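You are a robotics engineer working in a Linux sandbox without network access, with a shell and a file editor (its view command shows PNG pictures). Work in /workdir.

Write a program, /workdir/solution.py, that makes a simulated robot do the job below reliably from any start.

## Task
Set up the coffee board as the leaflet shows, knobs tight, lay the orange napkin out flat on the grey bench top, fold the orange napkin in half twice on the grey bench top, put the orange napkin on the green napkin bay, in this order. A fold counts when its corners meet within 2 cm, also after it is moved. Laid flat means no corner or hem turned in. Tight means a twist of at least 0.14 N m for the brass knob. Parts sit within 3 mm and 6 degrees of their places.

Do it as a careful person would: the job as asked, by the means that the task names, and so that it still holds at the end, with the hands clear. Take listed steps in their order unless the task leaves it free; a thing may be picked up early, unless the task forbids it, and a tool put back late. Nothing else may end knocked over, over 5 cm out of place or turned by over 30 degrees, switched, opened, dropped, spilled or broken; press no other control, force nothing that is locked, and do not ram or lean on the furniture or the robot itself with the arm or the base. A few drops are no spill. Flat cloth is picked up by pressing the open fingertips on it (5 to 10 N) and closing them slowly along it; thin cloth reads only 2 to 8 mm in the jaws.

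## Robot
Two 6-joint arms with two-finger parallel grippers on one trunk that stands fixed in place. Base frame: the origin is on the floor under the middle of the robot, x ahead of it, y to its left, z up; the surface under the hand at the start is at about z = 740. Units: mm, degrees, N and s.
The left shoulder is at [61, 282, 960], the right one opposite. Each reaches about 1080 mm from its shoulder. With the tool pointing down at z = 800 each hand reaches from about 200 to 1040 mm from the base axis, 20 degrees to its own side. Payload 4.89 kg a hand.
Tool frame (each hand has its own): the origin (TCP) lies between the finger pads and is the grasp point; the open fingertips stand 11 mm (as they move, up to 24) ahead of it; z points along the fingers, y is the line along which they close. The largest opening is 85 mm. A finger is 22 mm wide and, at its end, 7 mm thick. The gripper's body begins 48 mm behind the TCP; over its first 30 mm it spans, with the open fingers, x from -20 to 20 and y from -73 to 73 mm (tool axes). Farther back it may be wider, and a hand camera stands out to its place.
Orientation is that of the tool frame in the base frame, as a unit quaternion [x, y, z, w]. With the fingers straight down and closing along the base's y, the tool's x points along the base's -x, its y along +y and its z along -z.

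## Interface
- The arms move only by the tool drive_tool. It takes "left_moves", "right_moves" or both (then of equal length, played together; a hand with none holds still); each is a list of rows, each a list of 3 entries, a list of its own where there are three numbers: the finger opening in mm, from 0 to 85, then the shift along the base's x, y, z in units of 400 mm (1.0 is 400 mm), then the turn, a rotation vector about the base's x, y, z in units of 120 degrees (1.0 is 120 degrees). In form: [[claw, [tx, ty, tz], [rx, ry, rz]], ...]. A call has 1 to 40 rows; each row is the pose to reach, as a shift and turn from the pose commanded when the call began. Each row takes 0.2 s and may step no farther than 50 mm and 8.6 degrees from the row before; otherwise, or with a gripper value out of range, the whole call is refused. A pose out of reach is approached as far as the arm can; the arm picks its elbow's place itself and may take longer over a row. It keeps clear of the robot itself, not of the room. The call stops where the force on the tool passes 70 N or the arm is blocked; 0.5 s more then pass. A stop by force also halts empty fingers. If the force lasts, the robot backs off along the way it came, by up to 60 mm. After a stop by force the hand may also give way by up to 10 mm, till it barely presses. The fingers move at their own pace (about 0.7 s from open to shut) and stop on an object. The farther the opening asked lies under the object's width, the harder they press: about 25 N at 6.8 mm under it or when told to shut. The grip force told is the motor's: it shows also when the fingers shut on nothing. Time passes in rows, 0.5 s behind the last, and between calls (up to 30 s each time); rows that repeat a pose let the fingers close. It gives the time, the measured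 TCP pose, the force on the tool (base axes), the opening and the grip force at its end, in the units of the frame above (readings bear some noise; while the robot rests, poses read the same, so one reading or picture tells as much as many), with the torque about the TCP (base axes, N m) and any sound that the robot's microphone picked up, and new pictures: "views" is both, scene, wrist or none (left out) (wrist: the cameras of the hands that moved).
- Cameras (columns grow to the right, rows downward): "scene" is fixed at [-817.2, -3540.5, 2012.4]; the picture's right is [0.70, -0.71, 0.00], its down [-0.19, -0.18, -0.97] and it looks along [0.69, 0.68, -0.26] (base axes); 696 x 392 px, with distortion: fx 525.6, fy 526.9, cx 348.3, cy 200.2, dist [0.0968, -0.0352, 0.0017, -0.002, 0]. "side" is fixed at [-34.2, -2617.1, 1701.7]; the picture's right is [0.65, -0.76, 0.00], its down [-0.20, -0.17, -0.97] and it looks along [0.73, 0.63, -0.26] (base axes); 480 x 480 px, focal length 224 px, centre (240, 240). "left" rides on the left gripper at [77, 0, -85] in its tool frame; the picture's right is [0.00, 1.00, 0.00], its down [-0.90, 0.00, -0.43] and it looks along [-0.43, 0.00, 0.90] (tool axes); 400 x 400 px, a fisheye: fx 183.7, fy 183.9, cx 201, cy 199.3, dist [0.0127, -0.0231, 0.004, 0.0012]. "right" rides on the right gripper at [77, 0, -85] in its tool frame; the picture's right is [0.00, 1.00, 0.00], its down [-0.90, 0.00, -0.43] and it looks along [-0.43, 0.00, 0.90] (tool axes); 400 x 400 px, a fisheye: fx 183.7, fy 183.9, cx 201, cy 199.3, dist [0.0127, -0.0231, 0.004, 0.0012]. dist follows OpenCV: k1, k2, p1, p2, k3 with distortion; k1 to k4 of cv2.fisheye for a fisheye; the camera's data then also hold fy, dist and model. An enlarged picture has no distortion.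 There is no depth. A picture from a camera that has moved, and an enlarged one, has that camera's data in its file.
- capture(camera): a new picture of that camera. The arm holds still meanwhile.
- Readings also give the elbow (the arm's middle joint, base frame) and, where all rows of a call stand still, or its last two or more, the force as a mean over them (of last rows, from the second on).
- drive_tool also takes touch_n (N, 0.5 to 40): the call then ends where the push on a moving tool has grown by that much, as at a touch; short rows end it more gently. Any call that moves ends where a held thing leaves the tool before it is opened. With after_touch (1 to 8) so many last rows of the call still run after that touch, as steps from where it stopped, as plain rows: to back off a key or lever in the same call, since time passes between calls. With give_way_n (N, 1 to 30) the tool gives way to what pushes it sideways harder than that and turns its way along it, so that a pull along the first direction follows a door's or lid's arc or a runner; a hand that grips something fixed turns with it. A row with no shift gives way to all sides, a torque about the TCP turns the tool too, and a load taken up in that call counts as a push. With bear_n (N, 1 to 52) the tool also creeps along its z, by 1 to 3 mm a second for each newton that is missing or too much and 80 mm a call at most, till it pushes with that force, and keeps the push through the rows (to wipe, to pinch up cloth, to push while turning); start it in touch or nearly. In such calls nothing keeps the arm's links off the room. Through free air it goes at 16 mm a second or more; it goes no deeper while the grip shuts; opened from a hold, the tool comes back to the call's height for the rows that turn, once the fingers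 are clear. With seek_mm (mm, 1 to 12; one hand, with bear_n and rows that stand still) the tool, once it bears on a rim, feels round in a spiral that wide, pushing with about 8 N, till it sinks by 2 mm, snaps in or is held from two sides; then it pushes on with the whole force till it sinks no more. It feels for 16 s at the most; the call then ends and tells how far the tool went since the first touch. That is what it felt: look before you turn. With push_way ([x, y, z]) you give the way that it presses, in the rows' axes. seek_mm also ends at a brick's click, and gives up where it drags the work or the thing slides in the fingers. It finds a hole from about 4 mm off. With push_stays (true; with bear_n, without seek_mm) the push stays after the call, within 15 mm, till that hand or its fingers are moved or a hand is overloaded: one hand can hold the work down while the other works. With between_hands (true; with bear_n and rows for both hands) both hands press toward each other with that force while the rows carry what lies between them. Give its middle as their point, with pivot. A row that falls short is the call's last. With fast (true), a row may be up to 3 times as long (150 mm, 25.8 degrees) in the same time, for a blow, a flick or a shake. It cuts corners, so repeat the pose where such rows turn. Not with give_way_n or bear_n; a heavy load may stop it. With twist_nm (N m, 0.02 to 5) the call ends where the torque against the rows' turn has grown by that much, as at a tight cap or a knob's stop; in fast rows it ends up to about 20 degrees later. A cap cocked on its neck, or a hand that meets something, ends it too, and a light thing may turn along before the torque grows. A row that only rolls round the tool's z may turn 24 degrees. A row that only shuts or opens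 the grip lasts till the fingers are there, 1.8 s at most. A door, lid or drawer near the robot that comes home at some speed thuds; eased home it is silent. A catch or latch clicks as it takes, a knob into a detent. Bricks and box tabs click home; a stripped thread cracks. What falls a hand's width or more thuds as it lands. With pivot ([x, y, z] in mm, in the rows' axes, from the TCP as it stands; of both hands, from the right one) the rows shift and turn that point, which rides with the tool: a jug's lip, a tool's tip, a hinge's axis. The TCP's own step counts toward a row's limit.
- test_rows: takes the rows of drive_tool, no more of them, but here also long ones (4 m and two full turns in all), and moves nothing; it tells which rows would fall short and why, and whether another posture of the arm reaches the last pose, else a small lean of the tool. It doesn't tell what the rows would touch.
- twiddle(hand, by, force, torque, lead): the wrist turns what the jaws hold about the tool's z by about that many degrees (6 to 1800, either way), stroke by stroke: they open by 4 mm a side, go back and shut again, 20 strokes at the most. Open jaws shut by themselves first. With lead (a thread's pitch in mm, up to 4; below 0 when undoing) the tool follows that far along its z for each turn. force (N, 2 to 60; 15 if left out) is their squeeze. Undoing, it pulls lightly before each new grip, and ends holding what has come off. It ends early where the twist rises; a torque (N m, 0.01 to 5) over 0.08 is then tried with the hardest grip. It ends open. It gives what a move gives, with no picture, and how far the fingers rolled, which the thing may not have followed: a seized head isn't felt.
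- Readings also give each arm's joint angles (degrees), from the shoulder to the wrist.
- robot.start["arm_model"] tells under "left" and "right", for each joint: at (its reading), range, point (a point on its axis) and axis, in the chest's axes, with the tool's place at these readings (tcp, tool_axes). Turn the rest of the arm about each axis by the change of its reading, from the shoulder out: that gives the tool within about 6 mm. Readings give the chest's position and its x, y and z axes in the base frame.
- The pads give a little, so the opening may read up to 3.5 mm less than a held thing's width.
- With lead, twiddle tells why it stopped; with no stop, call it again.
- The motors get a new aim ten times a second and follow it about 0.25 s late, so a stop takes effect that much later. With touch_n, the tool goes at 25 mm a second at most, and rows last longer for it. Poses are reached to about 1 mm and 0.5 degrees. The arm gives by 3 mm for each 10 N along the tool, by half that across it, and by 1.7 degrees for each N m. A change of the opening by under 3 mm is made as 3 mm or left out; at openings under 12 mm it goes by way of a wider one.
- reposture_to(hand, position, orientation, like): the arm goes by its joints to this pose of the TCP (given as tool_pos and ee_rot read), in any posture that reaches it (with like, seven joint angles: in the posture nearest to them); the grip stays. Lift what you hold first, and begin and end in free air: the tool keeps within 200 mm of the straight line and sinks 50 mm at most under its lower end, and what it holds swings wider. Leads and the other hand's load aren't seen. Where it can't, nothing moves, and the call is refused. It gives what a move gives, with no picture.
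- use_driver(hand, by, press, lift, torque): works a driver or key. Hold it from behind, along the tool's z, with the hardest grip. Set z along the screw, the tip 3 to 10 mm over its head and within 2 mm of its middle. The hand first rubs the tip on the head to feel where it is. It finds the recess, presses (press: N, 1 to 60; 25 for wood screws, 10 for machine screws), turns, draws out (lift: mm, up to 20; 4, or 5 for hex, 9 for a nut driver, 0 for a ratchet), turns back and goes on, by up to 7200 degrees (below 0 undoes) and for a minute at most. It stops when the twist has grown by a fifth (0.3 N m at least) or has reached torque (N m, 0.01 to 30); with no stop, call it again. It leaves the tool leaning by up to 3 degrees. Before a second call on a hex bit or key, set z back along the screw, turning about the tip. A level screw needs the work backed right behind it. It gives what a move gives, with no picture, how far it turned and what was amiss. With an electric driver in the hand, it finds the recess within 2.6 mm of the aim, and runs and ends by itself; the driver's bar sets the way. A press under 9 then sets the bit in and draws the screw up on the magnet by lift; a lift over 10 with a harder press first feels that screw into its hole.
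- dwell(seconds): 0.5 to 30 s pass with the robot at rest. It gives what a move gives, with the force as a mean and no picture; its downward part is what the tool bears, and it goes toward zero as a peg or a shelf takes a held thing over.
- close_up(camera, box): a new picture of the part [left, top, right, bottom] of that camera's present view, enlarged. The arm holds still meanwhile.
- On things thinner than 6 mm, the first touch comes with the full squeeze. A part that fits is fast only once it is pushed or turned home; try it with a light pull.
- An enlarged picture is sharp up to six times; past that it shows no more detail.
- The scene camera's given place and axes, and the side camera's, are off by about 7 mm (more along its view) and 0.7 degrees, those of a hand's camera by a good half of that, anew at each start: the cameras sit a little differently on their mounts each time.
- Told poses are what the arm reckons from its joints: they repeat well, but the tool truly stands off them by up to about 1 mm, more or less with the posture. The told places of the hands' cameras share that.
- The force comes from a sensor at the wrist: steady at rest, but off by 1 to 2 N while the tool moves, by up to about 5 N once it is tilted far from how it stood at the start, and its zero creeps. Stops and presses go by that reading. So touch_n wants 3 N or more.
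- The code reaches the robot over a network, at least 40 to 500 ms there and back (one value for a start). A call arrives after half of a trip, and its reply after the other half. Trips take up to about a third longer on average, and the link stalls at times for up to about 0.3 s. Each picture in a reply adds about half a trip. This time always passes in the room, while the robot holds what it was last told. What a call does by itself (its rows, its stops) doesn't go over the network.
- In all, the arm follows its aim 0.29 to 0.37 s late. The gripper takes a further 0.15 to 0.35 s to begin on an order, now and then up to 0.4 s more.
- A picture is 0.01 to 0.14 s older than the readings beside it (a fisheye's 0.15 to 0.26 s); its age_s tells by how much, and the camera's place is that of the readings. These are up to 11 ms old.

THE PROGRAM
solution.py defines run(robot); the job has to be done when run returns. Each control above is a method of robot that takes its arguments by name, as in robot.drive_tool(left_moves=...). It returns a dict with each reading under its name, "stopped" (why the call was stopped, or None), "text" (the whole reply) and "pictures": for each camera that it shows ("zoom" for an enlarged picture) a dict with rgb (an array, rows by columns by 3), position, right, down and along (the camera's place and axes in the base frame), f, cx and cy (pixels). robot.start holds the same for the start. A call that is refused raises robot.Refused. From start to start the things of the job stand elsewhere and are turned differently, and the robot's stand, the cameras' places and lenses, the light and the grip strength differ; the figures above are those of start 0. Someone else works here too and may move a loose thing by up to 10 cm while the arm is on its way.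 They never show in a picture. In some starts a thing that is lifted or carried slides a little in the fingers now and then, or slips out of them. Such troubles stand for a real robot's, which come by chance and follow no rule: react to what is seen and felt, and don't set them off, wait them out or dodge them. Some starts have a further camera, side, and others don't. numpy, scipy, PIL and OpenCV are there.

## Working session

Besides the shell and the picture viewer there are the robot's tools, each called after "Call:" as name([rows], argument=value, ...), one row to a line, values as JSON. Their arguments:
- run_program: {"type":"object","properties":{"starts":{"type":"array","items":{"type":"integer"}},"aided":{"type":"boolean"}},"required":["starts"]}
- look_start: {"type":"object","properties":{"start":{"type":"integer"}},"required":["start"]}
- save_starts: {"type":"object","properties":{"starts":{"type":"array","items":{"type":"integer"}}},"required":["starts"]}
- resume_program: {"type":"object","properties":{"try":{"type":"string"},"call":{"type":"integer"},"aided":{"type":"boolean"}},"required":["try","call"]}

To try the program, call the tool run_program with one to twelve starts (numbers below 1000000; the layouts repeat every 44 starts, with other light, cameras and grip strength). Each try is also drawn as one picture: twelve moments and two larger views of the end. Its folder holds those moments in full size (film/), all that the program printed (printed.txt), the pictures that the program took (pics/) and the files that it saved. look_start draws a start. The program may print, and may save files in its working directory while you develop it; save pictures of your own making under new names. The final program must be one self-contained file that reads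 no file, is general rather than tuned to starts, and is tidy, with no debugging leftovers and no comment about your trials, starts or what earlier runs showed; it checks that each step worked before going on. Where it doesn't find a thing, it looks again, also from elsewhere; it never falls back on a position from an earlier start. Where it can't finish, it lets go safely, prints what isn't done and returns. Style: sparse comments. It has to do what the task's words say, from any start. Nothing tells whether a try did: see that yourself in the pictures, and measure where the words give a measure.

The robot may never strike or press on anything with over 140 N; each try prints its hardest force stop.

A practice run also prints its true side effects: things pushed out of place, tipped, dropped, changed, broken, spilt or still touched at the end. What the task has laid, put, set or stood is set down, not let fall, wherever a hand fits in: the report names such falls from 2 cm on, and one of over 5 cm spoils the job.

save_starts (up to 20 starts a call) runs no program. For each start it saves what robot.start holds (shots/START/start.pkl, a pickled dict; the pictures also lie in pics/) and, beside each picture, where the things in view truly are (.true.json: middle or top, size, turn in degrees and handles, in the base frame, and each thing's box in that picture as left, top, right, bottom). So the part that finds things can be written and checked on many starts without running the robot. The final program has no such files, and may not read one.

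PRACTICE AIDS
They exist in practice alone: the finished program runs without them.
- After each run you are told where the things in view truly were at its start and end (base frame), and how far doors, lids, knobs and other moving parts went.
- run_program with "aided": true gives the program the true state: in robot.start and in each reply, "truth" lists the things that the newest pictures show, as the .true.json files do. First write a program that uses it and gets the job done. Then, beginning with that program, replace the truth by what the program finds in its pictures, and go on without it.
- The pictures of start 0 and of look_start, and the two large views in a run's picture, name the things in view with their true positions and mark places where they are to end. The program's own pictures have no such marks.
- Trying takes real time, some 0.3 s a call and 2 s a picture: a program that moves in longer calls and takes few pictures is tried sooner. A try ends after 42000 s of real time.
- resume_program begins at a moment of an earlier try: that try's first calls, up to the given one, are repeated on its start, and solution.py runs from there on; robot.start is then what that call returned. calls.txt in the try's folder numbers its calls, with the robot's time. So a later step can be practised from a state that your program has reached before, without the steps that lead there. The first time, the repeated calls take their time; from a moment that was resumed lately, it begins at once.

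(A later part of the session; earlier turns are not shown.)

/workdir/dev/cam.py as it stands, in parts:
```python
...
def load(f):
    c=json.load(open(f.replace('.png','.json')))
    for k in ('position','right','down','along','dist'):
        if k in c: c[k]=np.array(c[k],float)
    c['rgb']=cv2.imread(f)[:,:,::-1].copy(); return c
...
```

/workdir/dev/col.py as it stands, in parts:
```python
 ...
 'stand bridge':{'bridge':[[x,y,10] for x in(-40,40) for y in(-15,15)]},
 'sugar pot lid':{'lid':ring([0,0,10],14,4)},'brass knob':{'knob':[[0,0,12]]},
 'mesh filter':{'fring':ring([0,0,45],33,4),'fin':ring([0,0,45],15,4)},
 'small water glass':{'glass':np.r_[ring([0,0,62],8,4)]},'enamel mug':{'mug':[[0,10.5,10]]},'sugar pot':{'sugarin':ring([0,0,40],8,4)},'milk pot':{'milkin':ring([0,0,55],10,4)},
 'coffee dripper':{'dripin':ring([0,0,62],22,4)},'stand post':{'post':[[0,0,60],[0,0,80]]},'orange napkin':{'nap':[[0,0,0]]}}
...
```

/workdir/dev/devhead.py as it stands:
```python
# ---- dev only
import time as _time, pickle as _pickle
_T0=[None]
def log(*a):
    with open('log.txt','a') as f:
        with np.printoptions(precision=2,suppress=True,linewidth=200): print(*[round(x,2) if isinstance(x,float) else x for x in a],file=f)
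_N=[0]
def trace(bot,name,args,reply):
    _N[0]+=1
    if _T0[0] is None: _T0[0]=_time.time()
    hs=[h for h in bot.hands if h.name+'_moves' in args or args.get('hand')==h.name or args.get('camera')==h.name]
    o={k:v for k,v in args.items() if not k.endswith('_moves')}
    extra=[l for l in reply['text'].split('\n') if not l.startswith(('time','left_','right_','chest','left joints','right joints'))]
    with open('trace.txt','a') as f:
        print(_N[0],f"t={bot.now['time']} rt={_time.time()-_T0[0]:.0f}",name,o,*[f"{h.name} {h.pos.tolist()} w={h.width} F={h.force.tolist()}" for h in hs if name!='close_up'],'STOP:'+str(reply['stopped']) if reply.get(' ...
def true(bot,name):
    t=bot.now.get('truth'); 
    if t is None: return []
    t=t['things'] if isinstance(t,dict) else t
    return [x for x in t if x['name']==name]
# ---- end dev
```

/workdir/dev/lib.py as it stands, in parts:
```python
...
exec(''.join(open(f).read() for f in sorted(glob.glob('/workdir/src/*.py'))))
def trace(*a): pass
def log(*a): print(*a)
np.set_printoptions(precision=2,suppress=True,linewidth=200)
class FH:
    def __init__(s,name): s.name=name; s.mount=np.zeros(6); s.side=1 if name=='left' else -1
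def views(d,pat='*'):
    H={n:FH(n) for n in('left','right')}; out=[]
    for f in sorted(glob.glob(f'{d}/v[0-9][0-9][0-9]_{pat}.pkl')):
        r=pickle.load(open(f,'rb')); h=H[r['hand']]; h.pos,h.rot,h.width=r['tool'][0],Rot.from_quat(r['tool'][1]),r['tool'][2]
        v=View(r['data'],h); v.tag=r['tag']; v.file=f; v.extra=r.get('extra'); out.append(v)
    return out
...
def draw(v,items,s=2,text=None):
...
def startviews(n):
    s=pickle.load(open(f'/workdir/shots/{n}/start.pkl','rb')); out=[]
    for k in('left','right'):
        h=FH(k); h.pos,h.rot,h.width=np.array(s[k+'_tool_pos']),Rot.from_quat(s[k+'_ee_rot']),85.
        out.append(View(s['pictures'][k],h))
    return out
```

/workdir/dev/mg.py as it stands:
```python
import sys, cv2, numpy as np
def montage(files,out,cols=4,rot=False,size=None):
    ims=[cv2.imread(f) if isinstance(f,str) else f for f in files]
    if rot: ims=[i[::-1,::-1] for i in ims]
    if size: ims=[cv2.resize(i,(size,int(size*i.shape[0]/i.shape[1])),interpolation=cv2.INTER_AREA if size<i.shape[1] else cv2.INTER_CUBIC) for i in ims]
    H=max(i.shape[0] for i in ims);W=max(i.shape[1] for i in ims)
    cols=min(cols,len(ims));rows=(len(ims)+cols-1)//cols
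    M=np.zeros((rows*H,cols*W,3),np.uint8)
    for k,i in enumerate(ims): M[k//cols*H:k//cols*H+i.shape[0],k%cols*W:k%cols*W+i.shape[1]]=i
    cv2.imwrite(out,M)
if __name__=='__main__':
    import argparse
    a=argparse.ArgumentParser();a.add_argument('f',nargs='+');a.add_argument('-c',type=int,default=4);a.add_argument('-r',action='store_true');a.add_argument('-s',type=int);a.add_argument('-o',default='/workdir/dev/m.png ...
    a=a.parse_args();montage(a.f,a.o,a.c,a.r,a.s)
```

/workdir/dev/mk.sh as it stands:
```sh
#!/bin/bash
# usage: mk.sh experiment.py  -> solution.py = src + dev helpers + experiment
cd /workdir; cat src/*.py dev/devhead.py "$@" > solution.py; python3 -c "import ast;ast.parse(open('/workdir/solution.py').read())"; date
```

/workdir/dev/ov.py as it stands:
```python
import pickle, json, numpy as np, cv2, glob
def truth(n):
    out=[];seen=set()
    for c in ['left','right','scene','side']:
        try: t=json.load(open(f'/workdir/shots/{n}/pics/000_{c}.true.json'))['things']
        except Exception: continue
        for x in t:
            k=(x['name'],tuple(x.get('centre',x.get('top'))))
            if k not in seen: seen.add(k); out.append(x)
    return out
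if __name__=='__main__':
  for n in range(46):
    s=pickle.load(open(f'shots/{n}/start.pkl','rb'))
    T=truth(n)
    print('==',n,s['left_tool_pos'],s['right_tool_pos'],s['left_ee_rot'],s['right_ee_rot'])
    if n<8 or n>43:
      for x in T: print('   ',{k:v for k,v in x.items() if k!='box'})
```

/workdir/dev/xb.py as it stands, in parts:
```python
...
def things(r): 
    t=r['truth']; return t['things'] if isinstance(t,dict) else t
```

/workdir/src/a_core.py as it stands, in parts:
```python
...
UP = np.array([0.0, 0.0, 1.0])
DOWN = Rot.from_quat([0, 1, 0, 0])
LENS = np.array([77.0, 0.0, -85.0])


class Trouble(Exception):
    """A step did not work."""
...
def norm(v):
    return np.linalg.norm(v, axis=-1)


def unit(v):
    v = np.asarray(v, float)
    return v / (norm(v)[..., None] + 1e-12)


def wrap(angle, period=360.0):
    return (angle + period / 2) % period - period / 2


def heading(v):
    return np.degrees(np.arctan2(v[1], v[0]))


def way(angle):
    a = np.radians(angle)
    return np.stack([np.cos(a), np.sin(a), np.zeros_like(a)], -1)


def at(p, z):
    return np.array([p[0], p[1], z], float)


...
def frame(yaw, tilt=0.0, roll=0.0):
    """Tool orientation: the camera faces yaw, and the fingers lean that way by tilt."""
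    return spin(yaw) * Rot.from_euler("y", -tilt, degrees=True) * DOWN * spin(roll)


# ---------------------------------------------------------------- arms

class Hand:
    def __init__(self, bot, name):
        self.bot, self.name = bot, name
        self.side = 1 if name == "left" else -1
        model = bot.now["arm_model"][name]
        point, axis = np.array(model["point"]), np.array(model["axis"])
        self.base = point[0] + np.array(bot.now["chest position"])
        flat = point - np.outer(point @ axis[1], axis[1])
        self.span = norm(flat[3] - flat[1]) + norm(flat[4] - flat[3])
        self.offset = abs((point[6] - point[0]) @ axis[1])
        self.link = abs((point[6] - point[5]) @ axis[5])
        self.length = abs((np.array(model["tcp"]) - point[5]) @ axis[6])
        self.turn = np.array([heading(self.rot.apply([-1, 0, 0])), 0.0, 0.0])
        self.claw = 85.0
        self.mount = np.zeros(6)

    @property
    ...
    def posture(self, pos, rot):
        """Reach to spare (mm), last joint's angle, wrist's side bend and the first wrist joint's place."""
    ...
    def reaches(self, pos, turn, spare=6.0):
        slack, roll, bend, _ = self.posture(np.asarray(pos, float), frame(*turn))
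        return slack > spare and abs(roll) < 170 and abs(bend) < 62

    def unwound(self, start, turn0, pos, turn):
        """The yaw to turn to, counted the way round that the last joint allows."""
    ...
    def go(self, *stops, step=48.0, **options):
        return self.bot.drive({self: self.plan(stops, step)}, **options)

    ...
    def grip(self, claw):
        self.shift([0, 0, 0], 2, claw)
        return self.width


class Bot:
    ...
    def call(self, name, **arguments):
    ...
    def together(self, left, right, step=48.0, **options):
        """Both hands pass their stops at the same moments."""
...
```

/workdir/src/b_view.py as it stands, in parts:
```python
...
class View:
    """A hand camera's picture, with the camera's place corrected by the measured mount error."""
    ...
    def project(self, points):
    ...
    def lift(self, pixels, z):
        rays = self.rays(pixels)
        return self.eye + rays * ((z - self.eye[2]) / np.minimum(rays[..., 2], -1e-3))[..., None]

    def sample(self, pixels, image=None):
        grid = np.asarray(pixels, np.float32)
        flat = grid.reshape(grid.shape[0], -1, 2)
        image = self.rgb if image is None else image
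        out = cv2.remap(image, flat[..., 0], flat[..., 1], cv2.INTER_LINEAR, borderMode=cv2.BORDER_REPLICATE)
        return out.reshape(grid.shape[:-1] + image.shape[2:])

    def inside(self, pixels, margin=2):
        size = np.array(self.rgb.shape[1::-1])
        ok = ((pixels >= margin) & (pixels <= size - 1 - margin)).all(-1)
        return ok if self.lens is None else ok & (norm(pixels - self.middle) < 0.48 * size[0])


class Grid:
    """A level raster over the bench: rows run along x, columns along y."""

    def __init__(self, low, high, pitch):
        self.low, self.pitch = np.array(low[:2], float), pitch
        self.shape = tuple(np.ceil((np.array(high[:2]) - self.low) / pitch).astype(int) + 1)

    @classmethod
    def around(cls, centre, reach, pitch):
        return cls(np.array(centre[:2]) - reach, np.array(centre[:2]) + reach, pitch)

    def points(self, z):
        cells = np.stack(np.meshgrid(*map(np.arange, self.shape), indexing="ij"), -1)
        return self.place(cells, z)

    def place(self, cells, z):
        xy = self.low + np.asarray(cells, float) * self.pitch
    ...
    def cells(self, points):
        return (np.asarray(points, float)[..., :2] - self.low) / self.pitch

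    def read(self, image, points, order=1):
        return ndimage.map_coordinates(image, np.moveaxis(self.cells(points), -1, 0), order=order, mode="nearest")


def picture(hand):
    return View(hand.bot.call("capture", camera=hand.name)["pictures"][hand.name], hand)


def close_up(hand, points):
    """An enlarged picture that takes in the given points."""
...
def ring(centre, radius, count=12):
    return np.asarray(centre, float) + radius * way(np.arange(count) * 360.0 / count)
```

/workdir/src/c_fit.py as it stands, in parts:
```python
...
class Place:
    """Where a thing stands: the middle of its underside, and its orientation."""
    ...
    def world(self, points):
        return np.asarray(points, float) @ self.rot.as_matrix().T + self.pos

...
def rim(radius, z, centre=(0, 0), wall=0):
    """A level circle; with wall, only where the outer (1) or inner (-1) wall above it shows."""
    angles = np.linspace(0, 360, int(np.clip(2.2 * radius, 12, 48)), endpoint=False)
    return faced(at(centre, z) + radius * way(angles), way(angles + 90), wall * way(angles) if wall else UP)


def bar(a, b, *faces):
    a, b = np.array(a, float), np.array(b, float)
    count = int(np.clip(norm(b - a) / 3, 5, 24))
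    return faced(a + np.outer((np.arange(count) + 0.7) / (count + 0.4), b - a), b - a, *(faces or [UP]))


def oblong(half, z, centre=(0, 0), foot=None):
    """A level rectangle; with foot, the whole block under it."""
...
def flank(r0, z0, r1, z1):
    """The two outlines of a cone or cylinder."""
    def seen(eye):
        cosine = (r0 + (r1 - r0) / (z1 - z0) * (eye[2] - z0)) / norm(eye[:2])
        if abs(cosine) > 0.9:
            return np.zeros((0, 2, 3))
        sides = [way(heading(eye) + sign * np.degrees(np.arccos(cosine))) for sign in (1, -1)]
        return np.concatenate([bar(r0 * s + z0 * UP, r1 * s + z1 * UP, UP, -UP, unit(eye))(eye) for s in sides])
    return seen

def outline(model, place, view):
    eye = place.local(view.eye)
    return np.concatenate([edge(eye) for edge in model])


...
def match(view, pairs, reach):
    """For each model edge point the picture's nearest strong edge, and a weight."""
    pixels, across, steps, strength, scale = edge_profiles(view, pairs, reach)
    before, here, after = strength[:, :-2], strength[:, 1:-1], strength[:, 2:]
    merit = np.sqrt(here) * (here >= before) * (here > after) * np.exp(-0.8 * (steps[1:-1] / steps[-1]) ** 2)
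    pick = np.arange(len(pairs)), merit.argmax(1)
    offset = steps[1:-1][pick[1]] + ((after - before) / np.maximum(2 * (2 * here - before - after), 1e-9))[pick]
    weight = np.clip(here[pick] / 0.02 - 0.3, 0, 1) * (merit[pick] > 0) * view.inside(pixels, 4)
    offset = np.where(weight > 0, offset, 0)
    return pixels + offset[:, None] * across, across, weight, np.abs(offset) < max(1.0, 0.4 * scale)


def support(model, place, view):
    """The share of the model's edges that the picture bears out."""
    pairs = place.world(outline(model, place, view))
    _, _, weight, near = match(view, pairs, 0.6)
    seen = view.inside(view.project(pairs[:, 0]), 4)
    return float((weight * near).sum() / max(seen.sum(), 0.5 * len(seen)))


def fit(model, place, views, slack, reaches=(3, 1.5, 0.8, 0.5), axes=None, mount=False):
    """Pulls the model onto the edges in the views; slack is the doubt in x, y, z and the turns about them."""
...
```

```bash
cd /workdir && python3 - <<'EOF'
import re
s=open('src/a_core.py').read()
s=s.replace('''LENS = np.array([77.0, 0.0, -85.0])
''','''LENS = np.array([77.0, 0.0, -85.0])
BENCH = 740.0
''')
s=s.replace('''# ---------------------------------------------------------------- arms

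''','''# ---------------------------------------------------------------- arms

def tip(opening):
    """How far the fingertips stand ahead of the TCP."""
    return np.sqrt(57.15 ** 2 - (opening / 2 - 5) ** 2) - 32.2


''')
s=s.replace("        self.mount = np.zeros(6)\n","        self.mount, self.white = np.zeros(6), None\n")
open('src/a_core.py','w').write(s)
s=open('src/b_view.py').read()
s=s.replace('''        return ok if self.lens is None else ok & (norm(pixels - self.middle) < 0.48 * size[0])
''','''        return ok if self.lens is None else ok & (norm(pixels - self.middle) < 0.48 * size[0])

    def shows(self, points):
        """Whether points are in the picture and not behind the hand's own fingers."""
        pos, rot, opening = self.tool
        eye, local = (self.eye - pos) @ rot.as_matrix(), (points - pos) @ rot.as_matrix()
        seen = self.inside(self.project(points), 4)
        for x in (12, 0, -12):
            cut = eye + (local - eye) * ((eye[0] - x) / np.maximum(eye[0] - local[..., 0], 1e-3))[..., None]
            out, back = np.abs(cut[..., 1]) - opening / 2, tip(opening) - cut[..., 2]
            finger = (back > -2) & (out > -1.5 - np.maximum(back - 38, 0)) & (out < np.clip(back, 15, 36))
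            seen &= (local[..., 0] > x) | ~(finger | (cut[..., 2] < -40))
        return seen

    def tones(self, points):
        """Lightness, redness and blueness as logarithms, against the bench's own colour."""
        colour = np.log((self.sample(self.project(points)) / self.hand.white + 0.04) / 1.04)
        return np.stack([colour.mean(-1), colour[..., 0] - colour[..., 1], colour[..., 2] - colour[..., 1]], -1)
''')
s=s.replace('''def picture(hand):
    return View(hand.bot.call("capture", camera=hand.name)["pictures"][hand.name], hand)
''','''TONES = {
    "wood": ((-1.3, 0.2), (0.05, 0.42), (-0.95, -0.28)),
    "green": ((-3.0, -0.7), (-0.9, -0.18), (-0.5, 0.0)),
    "brown": ((-3.0, -0.8), (0.28, 0.7), (-0.62, -0.15)),
    "brass": ((-2.6, 0.2), (0.0, 0.85), (-2.2, -0.66)),
    "red": ((-2.2, -0.2), (0.55, 1.8), (-0.42, 0.15)),
    "blue": ((-1.3, 0.0), (-0.7, -0.13), (0.04, 0.4)),
    "black": ((-3.3, -0.8), (-0.1, 0.22), (-0.2, 0.12)),
    "dim": ((-1.4, -0.35), (-0.1, 0.15), (-0.17, 0.08)),
    "pale": ((-0.5, 0.4), (-0.08, 0.1), (-0.1, 0.12)),
    "plain": ((-1.3, 0.4), (-0.1, 0.13), (-0.2, 0.12)),
}


def likeness(tones, name):
    low, high = np.array(TONES[name]).T
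    return np.clip(1 - (np.maximum(low - tones, tones - high) / [0.3, 0.07, 0.07]).max(-1), 0, 1)


def balance(view):
    """Takes the bench's colour from a wide picture."""
    points = Grid((520, -300), (950, 700), 6).points(BENCH)
    colours = view.sample(view.project(points))[view.shows(points)]
    view.hand.white = np.median(colours[colours.min(1) >= np.percentile(colours.min(1), 45)], 0)


def picture(hand):
    return View(hand.bot.call("capture", camera=hand.name)["pictures"][hand.name], hand)
''')
open('src/b_view.py','w').write(s)
s=open('src/c_fit.py').read()
s=s.replace('''def outline(model, place, view):''','''def tube(a, b, radius):
    def seen(eye):
        side = radius * unit(np.cross(np.subtract(b, a), eye - a))
        return np.concatenate([bar(a + s, b + s, unit(eye - a))(eye) for s in (side, -side)])
    return seen


def outline(model, place, view):''')
s=s.replace("(merit[pick] > 0) * view.inside(pixels, 4)","(merit[pick] > 0) * view.shows(pairs[:, 0])")
s=s.replace("seen = view.inside(view.project(pairs[:, 0]), 4)","seen = view.shows(pairs[:, 0])")
s=s.replace("UP, -UP, unit(eye))(eye)","unit(eye))(eye)")
open('src/c_fit.py','w').write(s)
EOF
cat > src/d_things.py <<'EOF'
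# ---------------------------------------------------------------- the things

class Kind:
    """A kind of thing: its edges, coloured spots, solids (x, y, half x, half y, rounding, top) and grip."""

    def __init__(self, name, edges, spots, solids, period=0, grip=None):
        self.name, self.edges, self.period = name, edges, period
        self.spots = {tone: np.array(points, float) for tone, points in spots.items()}
        self.solids = np.array(solids, float)
        self.width, self.depth, self.sides = grip or (None, None, None)
        self.height = self.solids[:, 5].max()
        self.radius = (norm(np.abs(self.solids[:, :2]) + self.solids[:, 2:4]) + self.solids[:, 4]).max()

    def hull(self, place, margin=0.0):
        return place.world(np.concatenate([ring(z * UP, self.radius + margin) for z in (0, self.height)]))


def pot(name, outer, height, foot, spots, depth):
    edges = [rim(outer, height), rim(outer - 3, height), flank(foot, 2, outer, height - 2), rim(foot, 0, wall=1)]
    return Kind(name, edges, spots, [(0, 0, 0, 0, outer, height)], grip=(2 * outer, depth, None))


def dots(xs, ys, z):
    return [(x, y, z) for x in xs for y in ys]


def page(s, t):
    """A point of the leaning leaflet, from its lower right corner."""
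    return np.array([s, t * np.sin(np.radians(25)), t * np.cos(np.radians(25))])


SOCKETS = [(35, 48), (150, 48)]
WELLS = {"mug": (92.5, 48, 30), "sugar pot": (32, -58, 24), "milk pot": (96, -58, 22), "glass": (158, -58, 19)}
BAY = np.array([-98.0, 0.0, 8.0])

BOARD = Kind("board",
             [*oblong((195, 100), 16), bar((-9, -88, 16), (-9, 88, 16)),
              *[rim(r, 16, (x, y)) for x, y, r in WELLS.values()],
              *[edge for socket in SOCKETS for edge in oblong((10.4, 10.4), 27, socket)]],
             {"green": dots((-165, -98, -30), (-65, 65), 8), "wood": dots((5, 65, 125, 185), (-90, -10, 90), 16)},
             [(93, 0, 102, 100, 0, 16), (-191, 0, 4, 100, 0, 16), (-98, 95, 90, 5, 0, 16), (-98, -95, 90, 5, 0, 16),
              *[(x, y, 10.4, 10.4, 0, 27) for x, y in SOCKETS]], 360)
LEAFLET = Kind("leaflet",
               [bar(page(*a), page(*b)) for a, b in (((-152, 13), (-17, 13)), ((-17, 13), (-17, 83)),
                                                     ((-17, 83), (-152, 83)), ((-152, 83), (-152, 13)))],
               {"green": [page(s, t) for s in (-140, -100) for t in (25, 70)] + [page(-268, 56)],
                "pale": [page(s, t) for s in (-7, -162, -310) for t in (25, 75)]},
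               [(-210, 110 + t / 2, 210, 110 - t / 2, 0, (t + 15) * 2.15) for t in range(0, 120, 14)], 360)
HOLDER = Kind("post holder", oblong((50, 25), 24),
              {"wood": dots((-43, 0, 43), (-18, 18), 24), "plain": dots((-66, 66), (0,), 24) + [(0, 38, 24), (0, -38, 0)]},
              [(0, 0, 50, 25, 0, 24)], 180)
POST = Kind("post", [*oblong((7, 7), 110, foot=22), flank(3, 113, 3, 128)],
            {"brown": [(0, 0, z) for z in (25, 40, 55, 70)], "brass": [(0, 0, 117), (0, 0, 123)]},
            [(0, 0, 7, 7, 0, 110), (0, 0, 0, 0, 3, 130)], 90, (14, 78, (0, 90)))
BRIDGE = Kind("bridge", [*oblong((70, 34), 10), rim(23.2, 10), rim(3.8, 10, (57.5, 0)), rim(3.8, 10, (-57.5, 0))],
              {"brown": dots((-62, -35, 35, 62), (-24, 24), 10), "plain": dots((-8, 8), (0,), 5)},
              [(0, 0, 70, 34, 0, 10)], 180, (68, 1.5, (0,)))
KNOB = Kind("knob", [rim(10.6, 15.5, wall=-1), rim(10.8, 0, wall=1), flank(10.8, 1, 10.8, 13)],
            {"brass": ring(12 * UP, 5, 6), "plain": ring(8 * UP, 20, 6)}, [(0, 0, 0, 0, 11, 17)], 0, (21.5, 3, None))
HANDLE = [np.array(p, float) for p in ((0, -31, 49), (0, -42, 49), (0, -47, 43), (0, -47, 22))]
MUG = Kind("mug", [rim(29, 60), rim(26, 60), flank(29, 2, 29, 58), rim(29, 0, wall=1),
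                   tube(*HANDLE[:2], 3), tube(*HANDLE[2:], 3)],
           {"red": np.r_[ring(60 * UP, 27.5, 8), dots((0,), (-35, -39, -43, -45), 48)], "plain": ring(60 * UP, 12, 4)},
           [(0, 0, 0, 0, 29, 60), (0, -38, 0, 9, 3, 52)], 360, (58, 38, (-50, -40, -25, 0, 25, 40, 50, 90)))
DRIPPER = Kind("dripper", [rim(37, 62), rim(34, 62), flank(24.5, 34, 35.4, 60), rim(29, 11.5, wall=1)],
               {"pale": np.r_[ring(62 * UP, 35.5, 8), ring(62 * UP, 20, 4)]}, [(0, 0, 0, 0, 37, 62)], 0, (73.5, 48, None))
FILTER = Kind("filter", [rim(38, 44.8), rim(27.4, 44.8), rim(38, 42, wall=1)],
              {"black": ring(45 * UP, 33, 8), "brass": ring(45 * UP, 17, 6)}, [(0, 0, 0, 0, 38, 45)], 0, (76, 36, None))
LID = Kind("lid", [rim(23.9, 10.2, wall=-1), rim(23.9, 6.6, wall=1), flank(7, 12, 7, 22)],
           {"brown": np.r_[ring(10 * UP, 17, 8), [(0, 0, 15)]], "plain": ring(8 * UP, 34, 6)},
           [(0, 0, 0, 0, 24, 11), (0, 0, 0, 0, 7, 24)], 0, (14, 13, None))
SUGAR = pot("sugar pot", 23, 40, 23, {"dim": ring(40 * UP, 12, 6), "plain": ring(40 * UP, 21.5, 8)}, 14)
MILK = pot("milk pot", 21, 55, 21, {"black": ring(55 * UP, 14, 8), "plain": ring(55 * UP, 19.5, 8)}, 28)
GLASS = pot("glass", 21, 62, 18, {"blue": np.r_[ring(62 * UP, 19.5, 8), ring(45 * UP, 9, 4)]}, 36)
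COUNTS = {BOARD: 1, LEAFLET: 1, HOLDER: 1, BRIDGE: 1, FILTER: 1, MUG: 1, GLASS: 1, DRIPPER: 1, LID: 1, MILK: 1, SUGAR: 1,
          KNOB: 2, POST: 2}


class Chart:
    """One picture laid out on the bench's level, for sweeping a model over it."""

    def __init__(self, view, grid):
        self.view, self.grid = view, grid
        points = grid.points(BENCH)
        self.seen = view.shows(points).astype(np.float32)
        self.tones = view.tones(points)
        slopes = [ndimage.gaussian_filter(self.tones * [1, 0.8, 0.8], (0.8, 0.8, 0), order=order)
                  for order in ((1, 0, 0), (0, 1, 0))]
        across = [np.minimum(norm(slopes[0] * c + slopes[1] * s) / 0.1, 1.5) for c, s, _ in way(np.arange(4) * 45.0)]
        self.layers = {k: cv2.dilate(np.clip(across[k] - across[k - 2], 0, 1).astype(np.float32), np.ones((3, 3)))
                       * self.seen for k in range(4)}

    def layer(self, key):
        if key not in self.layers:
            self.layers[key] = likeness(self.tones, key).astype(np.float32) * self.seen
        return self.layers[key]

    def sweep(self, keys, offsets, region):
        """The mean of the layers at the offsets, for a thing standing at each cell of the region."""
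        eye, total, count = self.view.eye, 0, 0
        for key, offset in zip(keys, offsets):
            scale = (eye[2] - BENCH) / (eye[2] - offset[2])
            row, column = self.grid.cells(eye[:2] + (region.low + offset[:2] - eye[:2]) * scale)
            step = scale * region.pitch / self.grid.pitch
            matrix = np.array([[step, 0, column], [0, step, row]])
            value, seen = [cv2.warpAffine(image, matrix, region.shape[::-1], flags=cv2.WARP_INVERSE_MAP)
                           for image in (self.layer(key), self.seen)]
            total, count = total + value, count + seen
        return total / np.maximum(count, 0.7 * len(offsets))

    def search(self, kind, region, z=BENCH, yaws=None, most=4):
        """The likeliest places of a thing of this kind, best first."""
        yaws = np.arange(0, kind.period or 1, 15.0) if yaws is None else yaws
        scores = []
        for yaw in yaws:
            place = Place(z * UP, yaw)
            pairs = place.world(np.concatenate([edge(np.array([0, 0.01, 1e4])) for edge in kind.edges]))
            pairs = pairs[::len(pairs) // 50 + 1]
            turns = np.round(heading((pairs[:, 1] - pairs[:, 0]).T) / 45 + 2).astype(int) % 4
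            score = 0.1 + self.sweep(turns, pairs[:, 0], region)
            for tone, points in kind.spots.items():
                score = score * (0.1 + 0.9 * self.sweep([tone] * len(points), place.world(points), region))
            scores.append(cv2.GaussianBlur(score, (3, 3), 0))
        best = np.max(scores, 0)
        peaks = np.argwhere(best >= ndimage.maximum_filter(best, int(24 / region.pitch) | 1))
        peaks = sorted(map(tuple, peaks), key=lambda cell: -best[cell])[:most]
        return [(best[cell], Place(region.place(cell, z), yaws[np.argmax([s[cell] for s in scores])])) for cell in peaks]


def colouring(kind, place, view):
    """How well the worst of the thing's colours shows."""
    shares = []
    for tone, points in kind.spots.items():
        points = place.world(points)
        seen = view.shows(points)
        shares.append((likeness(view.tones(points), tone) * seen).sum() / max(seen.sum(), 0.5 * len(seen)))
    return min(shares)


EOF
cat > dev/td.py <<'EOF'
exec(open('/workdir/dev/lib.py').read())
import time
NM={'coffee board':BOARD,'coffee dripper':DRIPPER,'mesh filter':FILTER,'enamel mug':MUG,'sugar pot':SUGAR,'milk pot':MILK,'small water glass':GLASS,'sugar pot lid':LID,'stand bridge':BRIDGE,'stand post':POST,'brass knob':KNOB}
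def trues(T):
    out={}
    for t in T:
        if t['name'] in NM:
            p=at(t['centre'],t['foot_top_z'][0]); k=NM[t['name']]
            if k is MUG: p=p-10.5*way(t['yaw']-90)
            out.setdefault(k,[]).append(Place(p,t['yaw']))
    if len(out.get(POST,[]))==2: a,b=out[POST]; out[HOLDER]=[Place(at((a.pos+b.pos)/2,740),heading(a.pos-b.pos))]
    return out
if __name__=='__main__':
  R={}
  t0=time.time()
  for n in range(0,44,2):
    TT=trues(truth(n))
    for v in startviews(n):
        balance(v); g=Grid((380,-520),(1200,850),2.0); ch=Chart(v,g); reg=Grid((400,-450),(1100,800),3.0)
        for k in COUNTS:
            if k is LEAFLET: continue
            c=ch.search(k,reg,746 if k is POST else 740,yaws=np.arange(-105,-74,5.) if k is BOARD else [0] if k is POST else None,most=6)
            tr=TT.get(k,[])
            for p in tr:
                if v.shows(k.hull(p)).mean()<.8 or norm(at(p.pos-v.eye,0))>(p.pos[2]-v.eye[2])*-1.0: continue
                hit=[i for i,(s,q) in enumerate(c) if norm(q.pos-p.pos)<18]
                fp=max([s for s,q in c if min(norm(q.pos-p.pos) for p in tr)>25]+[0])
                R.setdefault(k.name,[]).append((c[hit[0]][0] if hit else 0,fp,n))
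  print(time.time()-t0)
  for k,r in R.items():
    r=np.array(r); print(f'{k:12s}',len(r),'true',np.percentile(r[:,0],[0,10,50,90]),'false',np.percentile(r[:,1],[50,90,100]),'lost',r[r[:,0]<r[:,1],2].astype(int))
EOF
sed -i 's/s.name=name; s.mount=np.zeros(6);/s.name=name; s.white=None; s.mount=np.zeros(6);/' dev/lib.py; python3 dev/td.py
```

```text
64.65430068969727
board        20 true [0.56 0.72 0.85 0.92] false [0.32 0.34 0.36] lost []
filter       22 true [0.23 0.28 0.87 0.96] false [0.05 0.07 0.08] lost []
mug          22 true [0.   0.25 0.36 0.44] false [0.21 0.25 0.32] lost [6]
glass        36 true [0.39 0.48 0.68 0.79] false [0.35 0.47 0.48] lost [12]
dripper      23 true [0.   0.47 0.63 0.85] false [0.55 0.63 0.67] lost [ 0 12 20 26 28 34 36]
lid          18 true [0. 0. 0. 0.] false [0. 0. 0.] lost []
milk pot     38 true [0.45 0.61 0.69 0.8 ] false [0.48 0.63 0.87] lost [ 0  8 14 28]
sugar pot    20 true [0.   0.54 0.86 0.95] false [0.7  0.77 0.8 ] lost [ 2  6 34]
post holder  13 true [0.44 0.48 0.58 0.69] false [0.37 0.45 0.55] lost [30]
knob         28 true [0. 0. 0. 0.] false [0. 0. 0.] lost []
post         19 true [0.   0.   0.18 0.28] false [0.17 0.38 0.46] lost [ 0  6 12 22 28 28 30 32 32 36 40 42 42]
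bridge       11 true [0.82 0.84 0.97 1.02] false [0.33 0.44 0.46] lost []<string>:636: RuntimeWarning: invalid value encountered in scalar divide
```

```bash
cd /workdir && python3 - <<'EOF'
s=open('src/d_things.py').read()
s=s.replace("(58, 38, (-50, -40, -25, 0, 25, 40, 50, 90))","(58, 38, (35, 45, 60, 90, 120, 135, 145))")
s=s.replace("[rim(10.6, 15.5, wall=-1),","[rim(10.6, 15.5),").replace("[rim(23.9, 10.2, wall=-1),","[rim(23.9, 10.2),")
s=s.replace('''        scores = []
        for yaw in yaws:
            place = Place(z * UP, yaw)
            pairs = place.world(np.concatenate([edge(np.array([0, 0.01, 1e4])) for edge in kind.edges]))
''','''        narrow = max(region.shape) * region.pitch < 100
        eye = self.view.eye - region.place(np.array(region.shape) / 2, 0) if narrow else np.array([0, 0.01, 1e4])
        scores = []
        for yaw in yaws:
            place = Place(z * UP, yaw)
            pairs = place.world(np.concatenate([edge(place.local(eye)) for edge in kind.edges]))
''')
open('src/d_things.py','w').write(s)
EOF
cat > src/e_scene.py <<'EOF'
# ---------------------------------------------------------------- what stands where

class Thing:
    def __init__(self, kind, place):
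        self.kind, self.place, self.fixed = kind, place, False

    def gaps(self, points):
        """Level and upright distances of points from each of the thing's solids."""
        local, solids = self.place.local(points)[..., None, :], self.kind.solids
        beyond = np.abs(local[..., :2] - solids[:, :2]) - solids[:, 2:4]
        return norm(np.maximum(beyond, 0)) + np.minimum(beyond.max(-1), 0) - solids[:, 4], local[..., 2] - solids[:, 5]


def body(hand, pos, turn, opening):
    """Points on the underside of the hand and wrist."""
    half, end = opening / 2, tip(opening)
    finger = np.array([(11, half, end), (11, half + 7, end), (11, half + 13, end - 6), (13, half + 14, end - 38),
                       (15, half + 33, end - 47), (15, half + 32, end - 62), (14, 61 + half / 4.5, end - 85)])
    points = [finger * [x, y, 1] for x in (1, 0, -1) for y in (1, -1)]
    points += [dots((-20, 20), (-20, 0, 20), -48), dots((-56, -40, 66, 82), (-15, 0, 15), -84),
               dots((96,), (-14, 14), -105), ring(-102 * UP, 38), ring(-190 * UP, 45, 8)]
    rot = frame(*turn)
    joint, wrist = hand.posture(pos, rot)[3], pos - rot.apply(hand.length * UP)
    shell = np.r_[ring(-35 * UP, 55, 6), [-68 * UP]]
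    return np.concatenate([rot.apply(np.concatenate(points)) + pos, joint + shell, (joint + wrist) / 2 + shell])


def doubt(kind, shift=2.0, turn=3.0, rise=0.3, lean=0.0):
    return [shift, shift, rise, lean, lean, turn if kind.period else 0]


def borne_out(kind, place, view):
    log('   check', kind.name, place.pos, round(place.yaw, 1), support(kind.edges, place, view), colouring(kind, place, view))  #dev
    keep(kind.name.replace(' ', '_'), view, (place.pos, place.rot.as_quat()))  #dev
    return support(kind.edges, place, view) > 0.55 and colouring(kind, place, view) > 0.4


def pinpoint(hand, kind, guess, reach=12.0, view=None):
    """The exact place of a thing that should stand near the guess, or None."""
    view = view or close_up(hand, kind.hull(guess, reach / 2 + 3))
    pitch = max(1.0, kind.radius / 70)
    corners = view.lift(view.project(kind.hull(guess, reach + 6)), BENCH)
    chart = Chart(view, Grid(corners.min(0), corners.max(0), pitch))
    spread = np.degrees(min(reach / kind.radius, 0.75))
    yaws = guess.yaw + np.linspace(-spread, spread, 9) if kind.period else [guess.yaw]
    places = [fit(kind.edges, place, [view], doubt(kind), np.array([2, 1.2, 0.7, 0.5]) * pitch)
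              for _, place in chart.search(kind, Grid.around(guess.pos, reach, pitch), guess.pos[2], yaws, 1)]
    return places[0] if borne_out(kind, places[0], view) else None


class Scene:
    AREA = Grid((400, -480), (1120, 850), 3.0)

    def __init__(self, bot):
        self.bot, self.things, self.cloth = bot, [], np.zeros((0, 3))

    def all(self, kind):
        return [thing for thing in self.things if thing.kind is kind]

    def one(self, kind):
        if not self.all(kind):
            raise Trouble(f"the {kind.name} was not found")
        return self.all(kind)[0]

    def missing(self):
        return [kind for kind, count in COUNTS.items() if len(self.all(kind)) < count]

    def crowding(self, points, skip=()):
        """How tight it is for points that come straight down to these places; infinite if they would touch."""
        if points[:, 2].min() < BENCH + 0.8:
            return np.inf
        cost = 0.0
        for thing in self.things:
            if thing not in skip and norm(thing.place.pos - points[0]) < thing.kind.radius + 380:
                level, upright = thing.gaps(points)
                gap = np.maximum(level, 4 * upright).min()
                cost += np.inf if gap < 2.5 else np.exp(-gap / 8)
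        low = points[points[:, 2] < BENCH + 50]
        if len(low) and len(self.cloth):
            cost += 0.4 * np.exp(-norm(low[:, None, :2] - self.cloth[:, :2]).min() / 15)
        return cost

    def headroom(self, points, skip=(), margin=18):
        """By how much the points must be raised to pass over everything near them."""
        need = BENCH + 60 - points[..., 2].min()
        for thing in self.things:
            if thing not in skip:
                level, upright = thing.gaps(points)
                need = max(need, np.where(level < margin, margin - upright, -np.inf).max())
        return need

    def taken(self, kind, place, view):
        """Whether a likely place is merely a known thing, or a drawing on the leaflet."""
        for thing in self.things:
            if thing.kind is LEAFLET:
                sheet = view.project(thing.place.world([page(s, t) for s, t in ((0, 0), (0, 297), (-420, 297), (-420, 0))]))
                if cv2.pointPolygonTest(sheet.astype(np.float32), view.project(place.pos).tolist(), False) > 0:
                    return True
            elif not (kind is POST and thing.kind is HOLDER) and thing.gaps(place.pos)[0].min() < 5:
                return True
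        return False

    def scan(self, hand):
        """Looks for whatever is still missing in what the hand's camera sees now."""
        view = picture(hand)
        if hand.white is None:
            balance(view)
        keep('scan', view)  #dev
        chart = Chart(view, Grid(self.AREA.low - 40, (1300, 900), 2.0))
        for kind in self.missing():
            yaws = np.arange(-115, -64, 5.0) if kind in (BOARD, LEAFLET) else [0.0] if kind is POST else None
            found = chart.search(kind, self.AREA, yaws=yaws, most=8)
            if kind is POST:
                found = [(1, holder.place * Place((x, 0, 6))) for holder in self.all(HOLDER) for x in (-28, 28)] + found
            found = [place for score, place in found if score > 0.15 and not self.taken(kind, place, view)]
            for guess in found[:COUNTS[kind] + 1]:
                if kind in self.missing() and not self.taken(kind, guess, view) and view.shows(kind.hull(guess)).mean() > 0.5:
                    place = pinpoint(hand, kind, guess, 14 if kind is not POST else 6)
                    if place is not None and not self.taken(kind, place, view):
                        self.things.append(Thing(kind, place))
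        return view


EOF
cat > src/f_moves.py <<'EOF'
# ---------------------------------------------------------------- moving about

def within_reach(hand, pos, turn):
    pos = np.array(pos, float)
    for _ in range(80):
        if hand.posture(pos, frame(*turn))[0] > 4:
            break
        pos += 5 * unit(at(hand.base - pos, 0)) * (1 if norm((pos - hand.base)[:2]) > 600 else -1)
    return pos


def guarded(reply):
    if reply["stopped"]:
        raise Trouble(f"a move was stopped: {reply['stopped']}")


def travel(scene, hand, goal, turn, opening=None, load=None):
    """Up, across and down to the goal, no higher than the things on the way demand; ends at rest."""
    start, goal = hand.pos, np.asarray(goal, float)
    turn = hand.unwound(start, hand.turn, goal, (list(turn) + [0.0, 0.0])[:3])
    level = 0.0
    for s in np.linspace(0, 1, int(max(norm((goal - start)[:2]) / 15, np.abs(turn - hand.turn).max() / 10)) + 2):
        pos, lean = at(start + (goal - start) * s, 900), hand.turn + (turn - hand.turn) * s
        points = body(hand, pos, lean, max(hand.width, opening or 0))
        if load is not None:
            points = np.r_[points, load.kind.hull(Place(pos, frame(*lean)) * load.held)]
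        level = max(level, 900 + scene.headroom(points, [load]))
    high = [at(start, max(level, start[2])), at(goal, max(level, goal[2]))]
    guarded(hand.go((within_reach(hand, high[0], hand.turn),), (within_reach(hand, high[1], turn), turn, opening),
                    (goal,), (None,), (None,)))


def park(scene, hand):
    """Takes a hand out of the other's way."""
    spot = np.array([430.0, 90 + hand.side * 560, 1010.0])
    if norm(hand.pos - spot) > 30:
        travel(scene, hand, spot, (0, 0), 85)


def look_over(scene, hand, spot, z=1080.0, yaw=0.0):
    """Holds the camera high over a spot, or as near to that as the arm reaches."""
    park(scene, hand.other)
    turn = (yaw, 10.0)
    travel(scene, hand, within_reach(hand, at(spot, z) + 60 * way(yaw), turn), turn, 85)


def calibrate(scene, hand):
    """Finds how the camera really sits on the hand, from several views of the board."""
    board = scene.one(BOARD)
    park(scene, hand.other)
    middle, views = board.place.world([93, 0, 16]), []
    for yaw, offset in ((0, (-40, 60, 290)), (75, (10, 70, 190)), (150, (-70, 30, 240)), (-75, (-30, -110, 230)),
                        (0, (20, -90, 180)), (-150, (-90, -10, 210))):
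        pos = within_reach(hand, middle + offset, (yaw, 0))
        if hand.reaches(pos, (yaw, 0), 0):
            travel(scene, hand, pos, (yaw, 0), 85)
            views.append(close_up(hand, ring(middle, 125)))
            keep('cal', views[-1])  #dev
    place = fit(BOARD.edges, board.place, views, [8, 8, 0, 0, 0, 2], (9, 7, 5, 4, 3, 2, 1.2, 0.8, 0.5), mount=True)
    log('calibrated', hand.name, hand.mount, place.pos, place.yaw, np.array([support(BOARD.edges, place, v) for v in views]))  #dev
    if np.median([support(BOARD.edges, place, view) for view in views]) < 0.7:
        hand.mount = np.zeros(6)
        return False
    board.place = place
    return True


def find_all(scene, near=None):
    """Looks from one place after another until nothing is missing."""
    left, right = scene.bot.hands
    spots = [(left, (720, 300), 0), (right, (780, -120), 0), (left, (600, 520), 20), (left, (620, 80), -20),
             (right, (620, -200), -30), (right, (850, 0), 50), (right, (850, -300), -50), (left, (800, 620), 40)]
    if near is not None:
        spots = [(left if near[1] > 60 else right, near, yaw) for yaw in (0, 60)] + spots
    for hand, spot, yaw in spots:
        if not scene.missing():
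            break
        look_over(scene, hand, spot, yaw=yaw)
        scene.scan(hand)
    log('missing', [k.name for k in scene.missing()])  #dev


def survey(scene):
    left, right = scene.bot.hands
    scene.bot.together(*[[(at(hand.pos, max(hand.pos[2], 1060)), None, 85)] for hand in scene.bot.hands])
    for hand, spot in ((left, (700, 300)), (right, (720, -100))):
        look_over(scene, hand, spot)
        scene.scan(hand)
    find_all(scene)
    for hand in (right, left):
        if not calibrate(scene, hand):
            raise Trouble(f"the {hand.name} camera could not be checked against the board")


EOF
cat >> dev/devhead.py <<'EOF'
_K=[0]
def keep(tag,v,extra=None):
    _K[0]+=1
    with open(f'v{_K[0]:03d}_{tag}.pkl','wb') as f:
        _pickle.dump(dict(tag=tag,hand=v.hand.name,data=dict(v.data),tool=(v.tool[0],v.tool[1].as_quat(),v.tool[2]),extra=extra,mount=v.hand.mount,white=v.hand.white,call=_N[0]),f)
_NM={'coffee board':'board','coffee dripper':'dripper','mesh filter':'filter','enamel mug':'mug','sugar pot':'sugar pot','milk pot':'milk pot','small water glass':'glass','sugar pot lid':'lid','stand bridge':'bridge','stand post':'post','brass knob':'knob','post holder':'post holder','leaflet':'leaflet'}
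def versus(bot,name,place):
    t=bot.now.get('truth')
    if t is None: return ''
    t=t['things'] if isinstance(t,dict) else t
    c=[x for x in t if _NM.get(x['name'])==name and 'centre' in x]
    if not c: return 'no truth'
    x=min(c,key=lambda x:norm(np.array(x['centre'])-place.pos)); p=at(x['centre'],x['foot_top_z'][0])
    if name=='mug': p=p-10.5*way(x['yaw']-90)
    return f"[err {np.round(place.pos-p,1).tolist()} yaw {wrap(place.yaw-x['yaw'],90 if name=='post' else 180):.1f} truetilt {x['tilt']}]"
EOF
python3 - <<'EOF'
s=open('/workdir/dev/lib.py').read()
s=s.replace("def trace(*a): pass","def trace(*a): pass\ndef keep(*a): pass\ndef versus(*a): return ''")
s=s.replace("        v=View(r['data'],h);","        if 'mount' in r:\n            h=FH(r['hand']); h.pos,h.rot,h.width=r['tool'][0],Rot.from_quat(r['tool'][1]),r['tool'][2]; h.mount=r['mount']; h.white=r['white']\n        v=View(r['data'],h); v.call=r.get('call');")
s+='''
KINDS={k.name.replace(' ','_'):k for k in COUNTS}
def checks(d,pat='*',sel=None,cols=6,size=320):
    ims=[]
    for v in views(d,pat):
        k=KINDS.get(v.tag.replace('held_',''))
        if k is None or v.extra is None: continue
        pl=Place(v.extra[0],Rot.from_quat(v.extra[1])); s,c=support(k.edges,pl,v),colouring(k,pl,v)
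        if sel and not sel(v,s,c): continue
        ims.append(draw(v,[(k.edges,pl)],1,f'{os.path.basename(v.file)[1:4]} {v.tag} {s:.2f} {c:.2f}'))
    return ims
'''
open('/workdir/dev/lib.py','w').write(s)
EOF
cat > dev/s1.py <<'EOF'
def run(robot):
    b=Bot(robot); sc=Scene(b)
    try: survey(sc)
    except Trouble as e: log('TROUBLE',e)
    for t in sc.things: log(t.kind.name,t.place.pos,t.place.yaw)
EOF
dev/mk.sh dev/s1.py
```

```text
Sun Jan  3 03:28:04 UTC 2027
```

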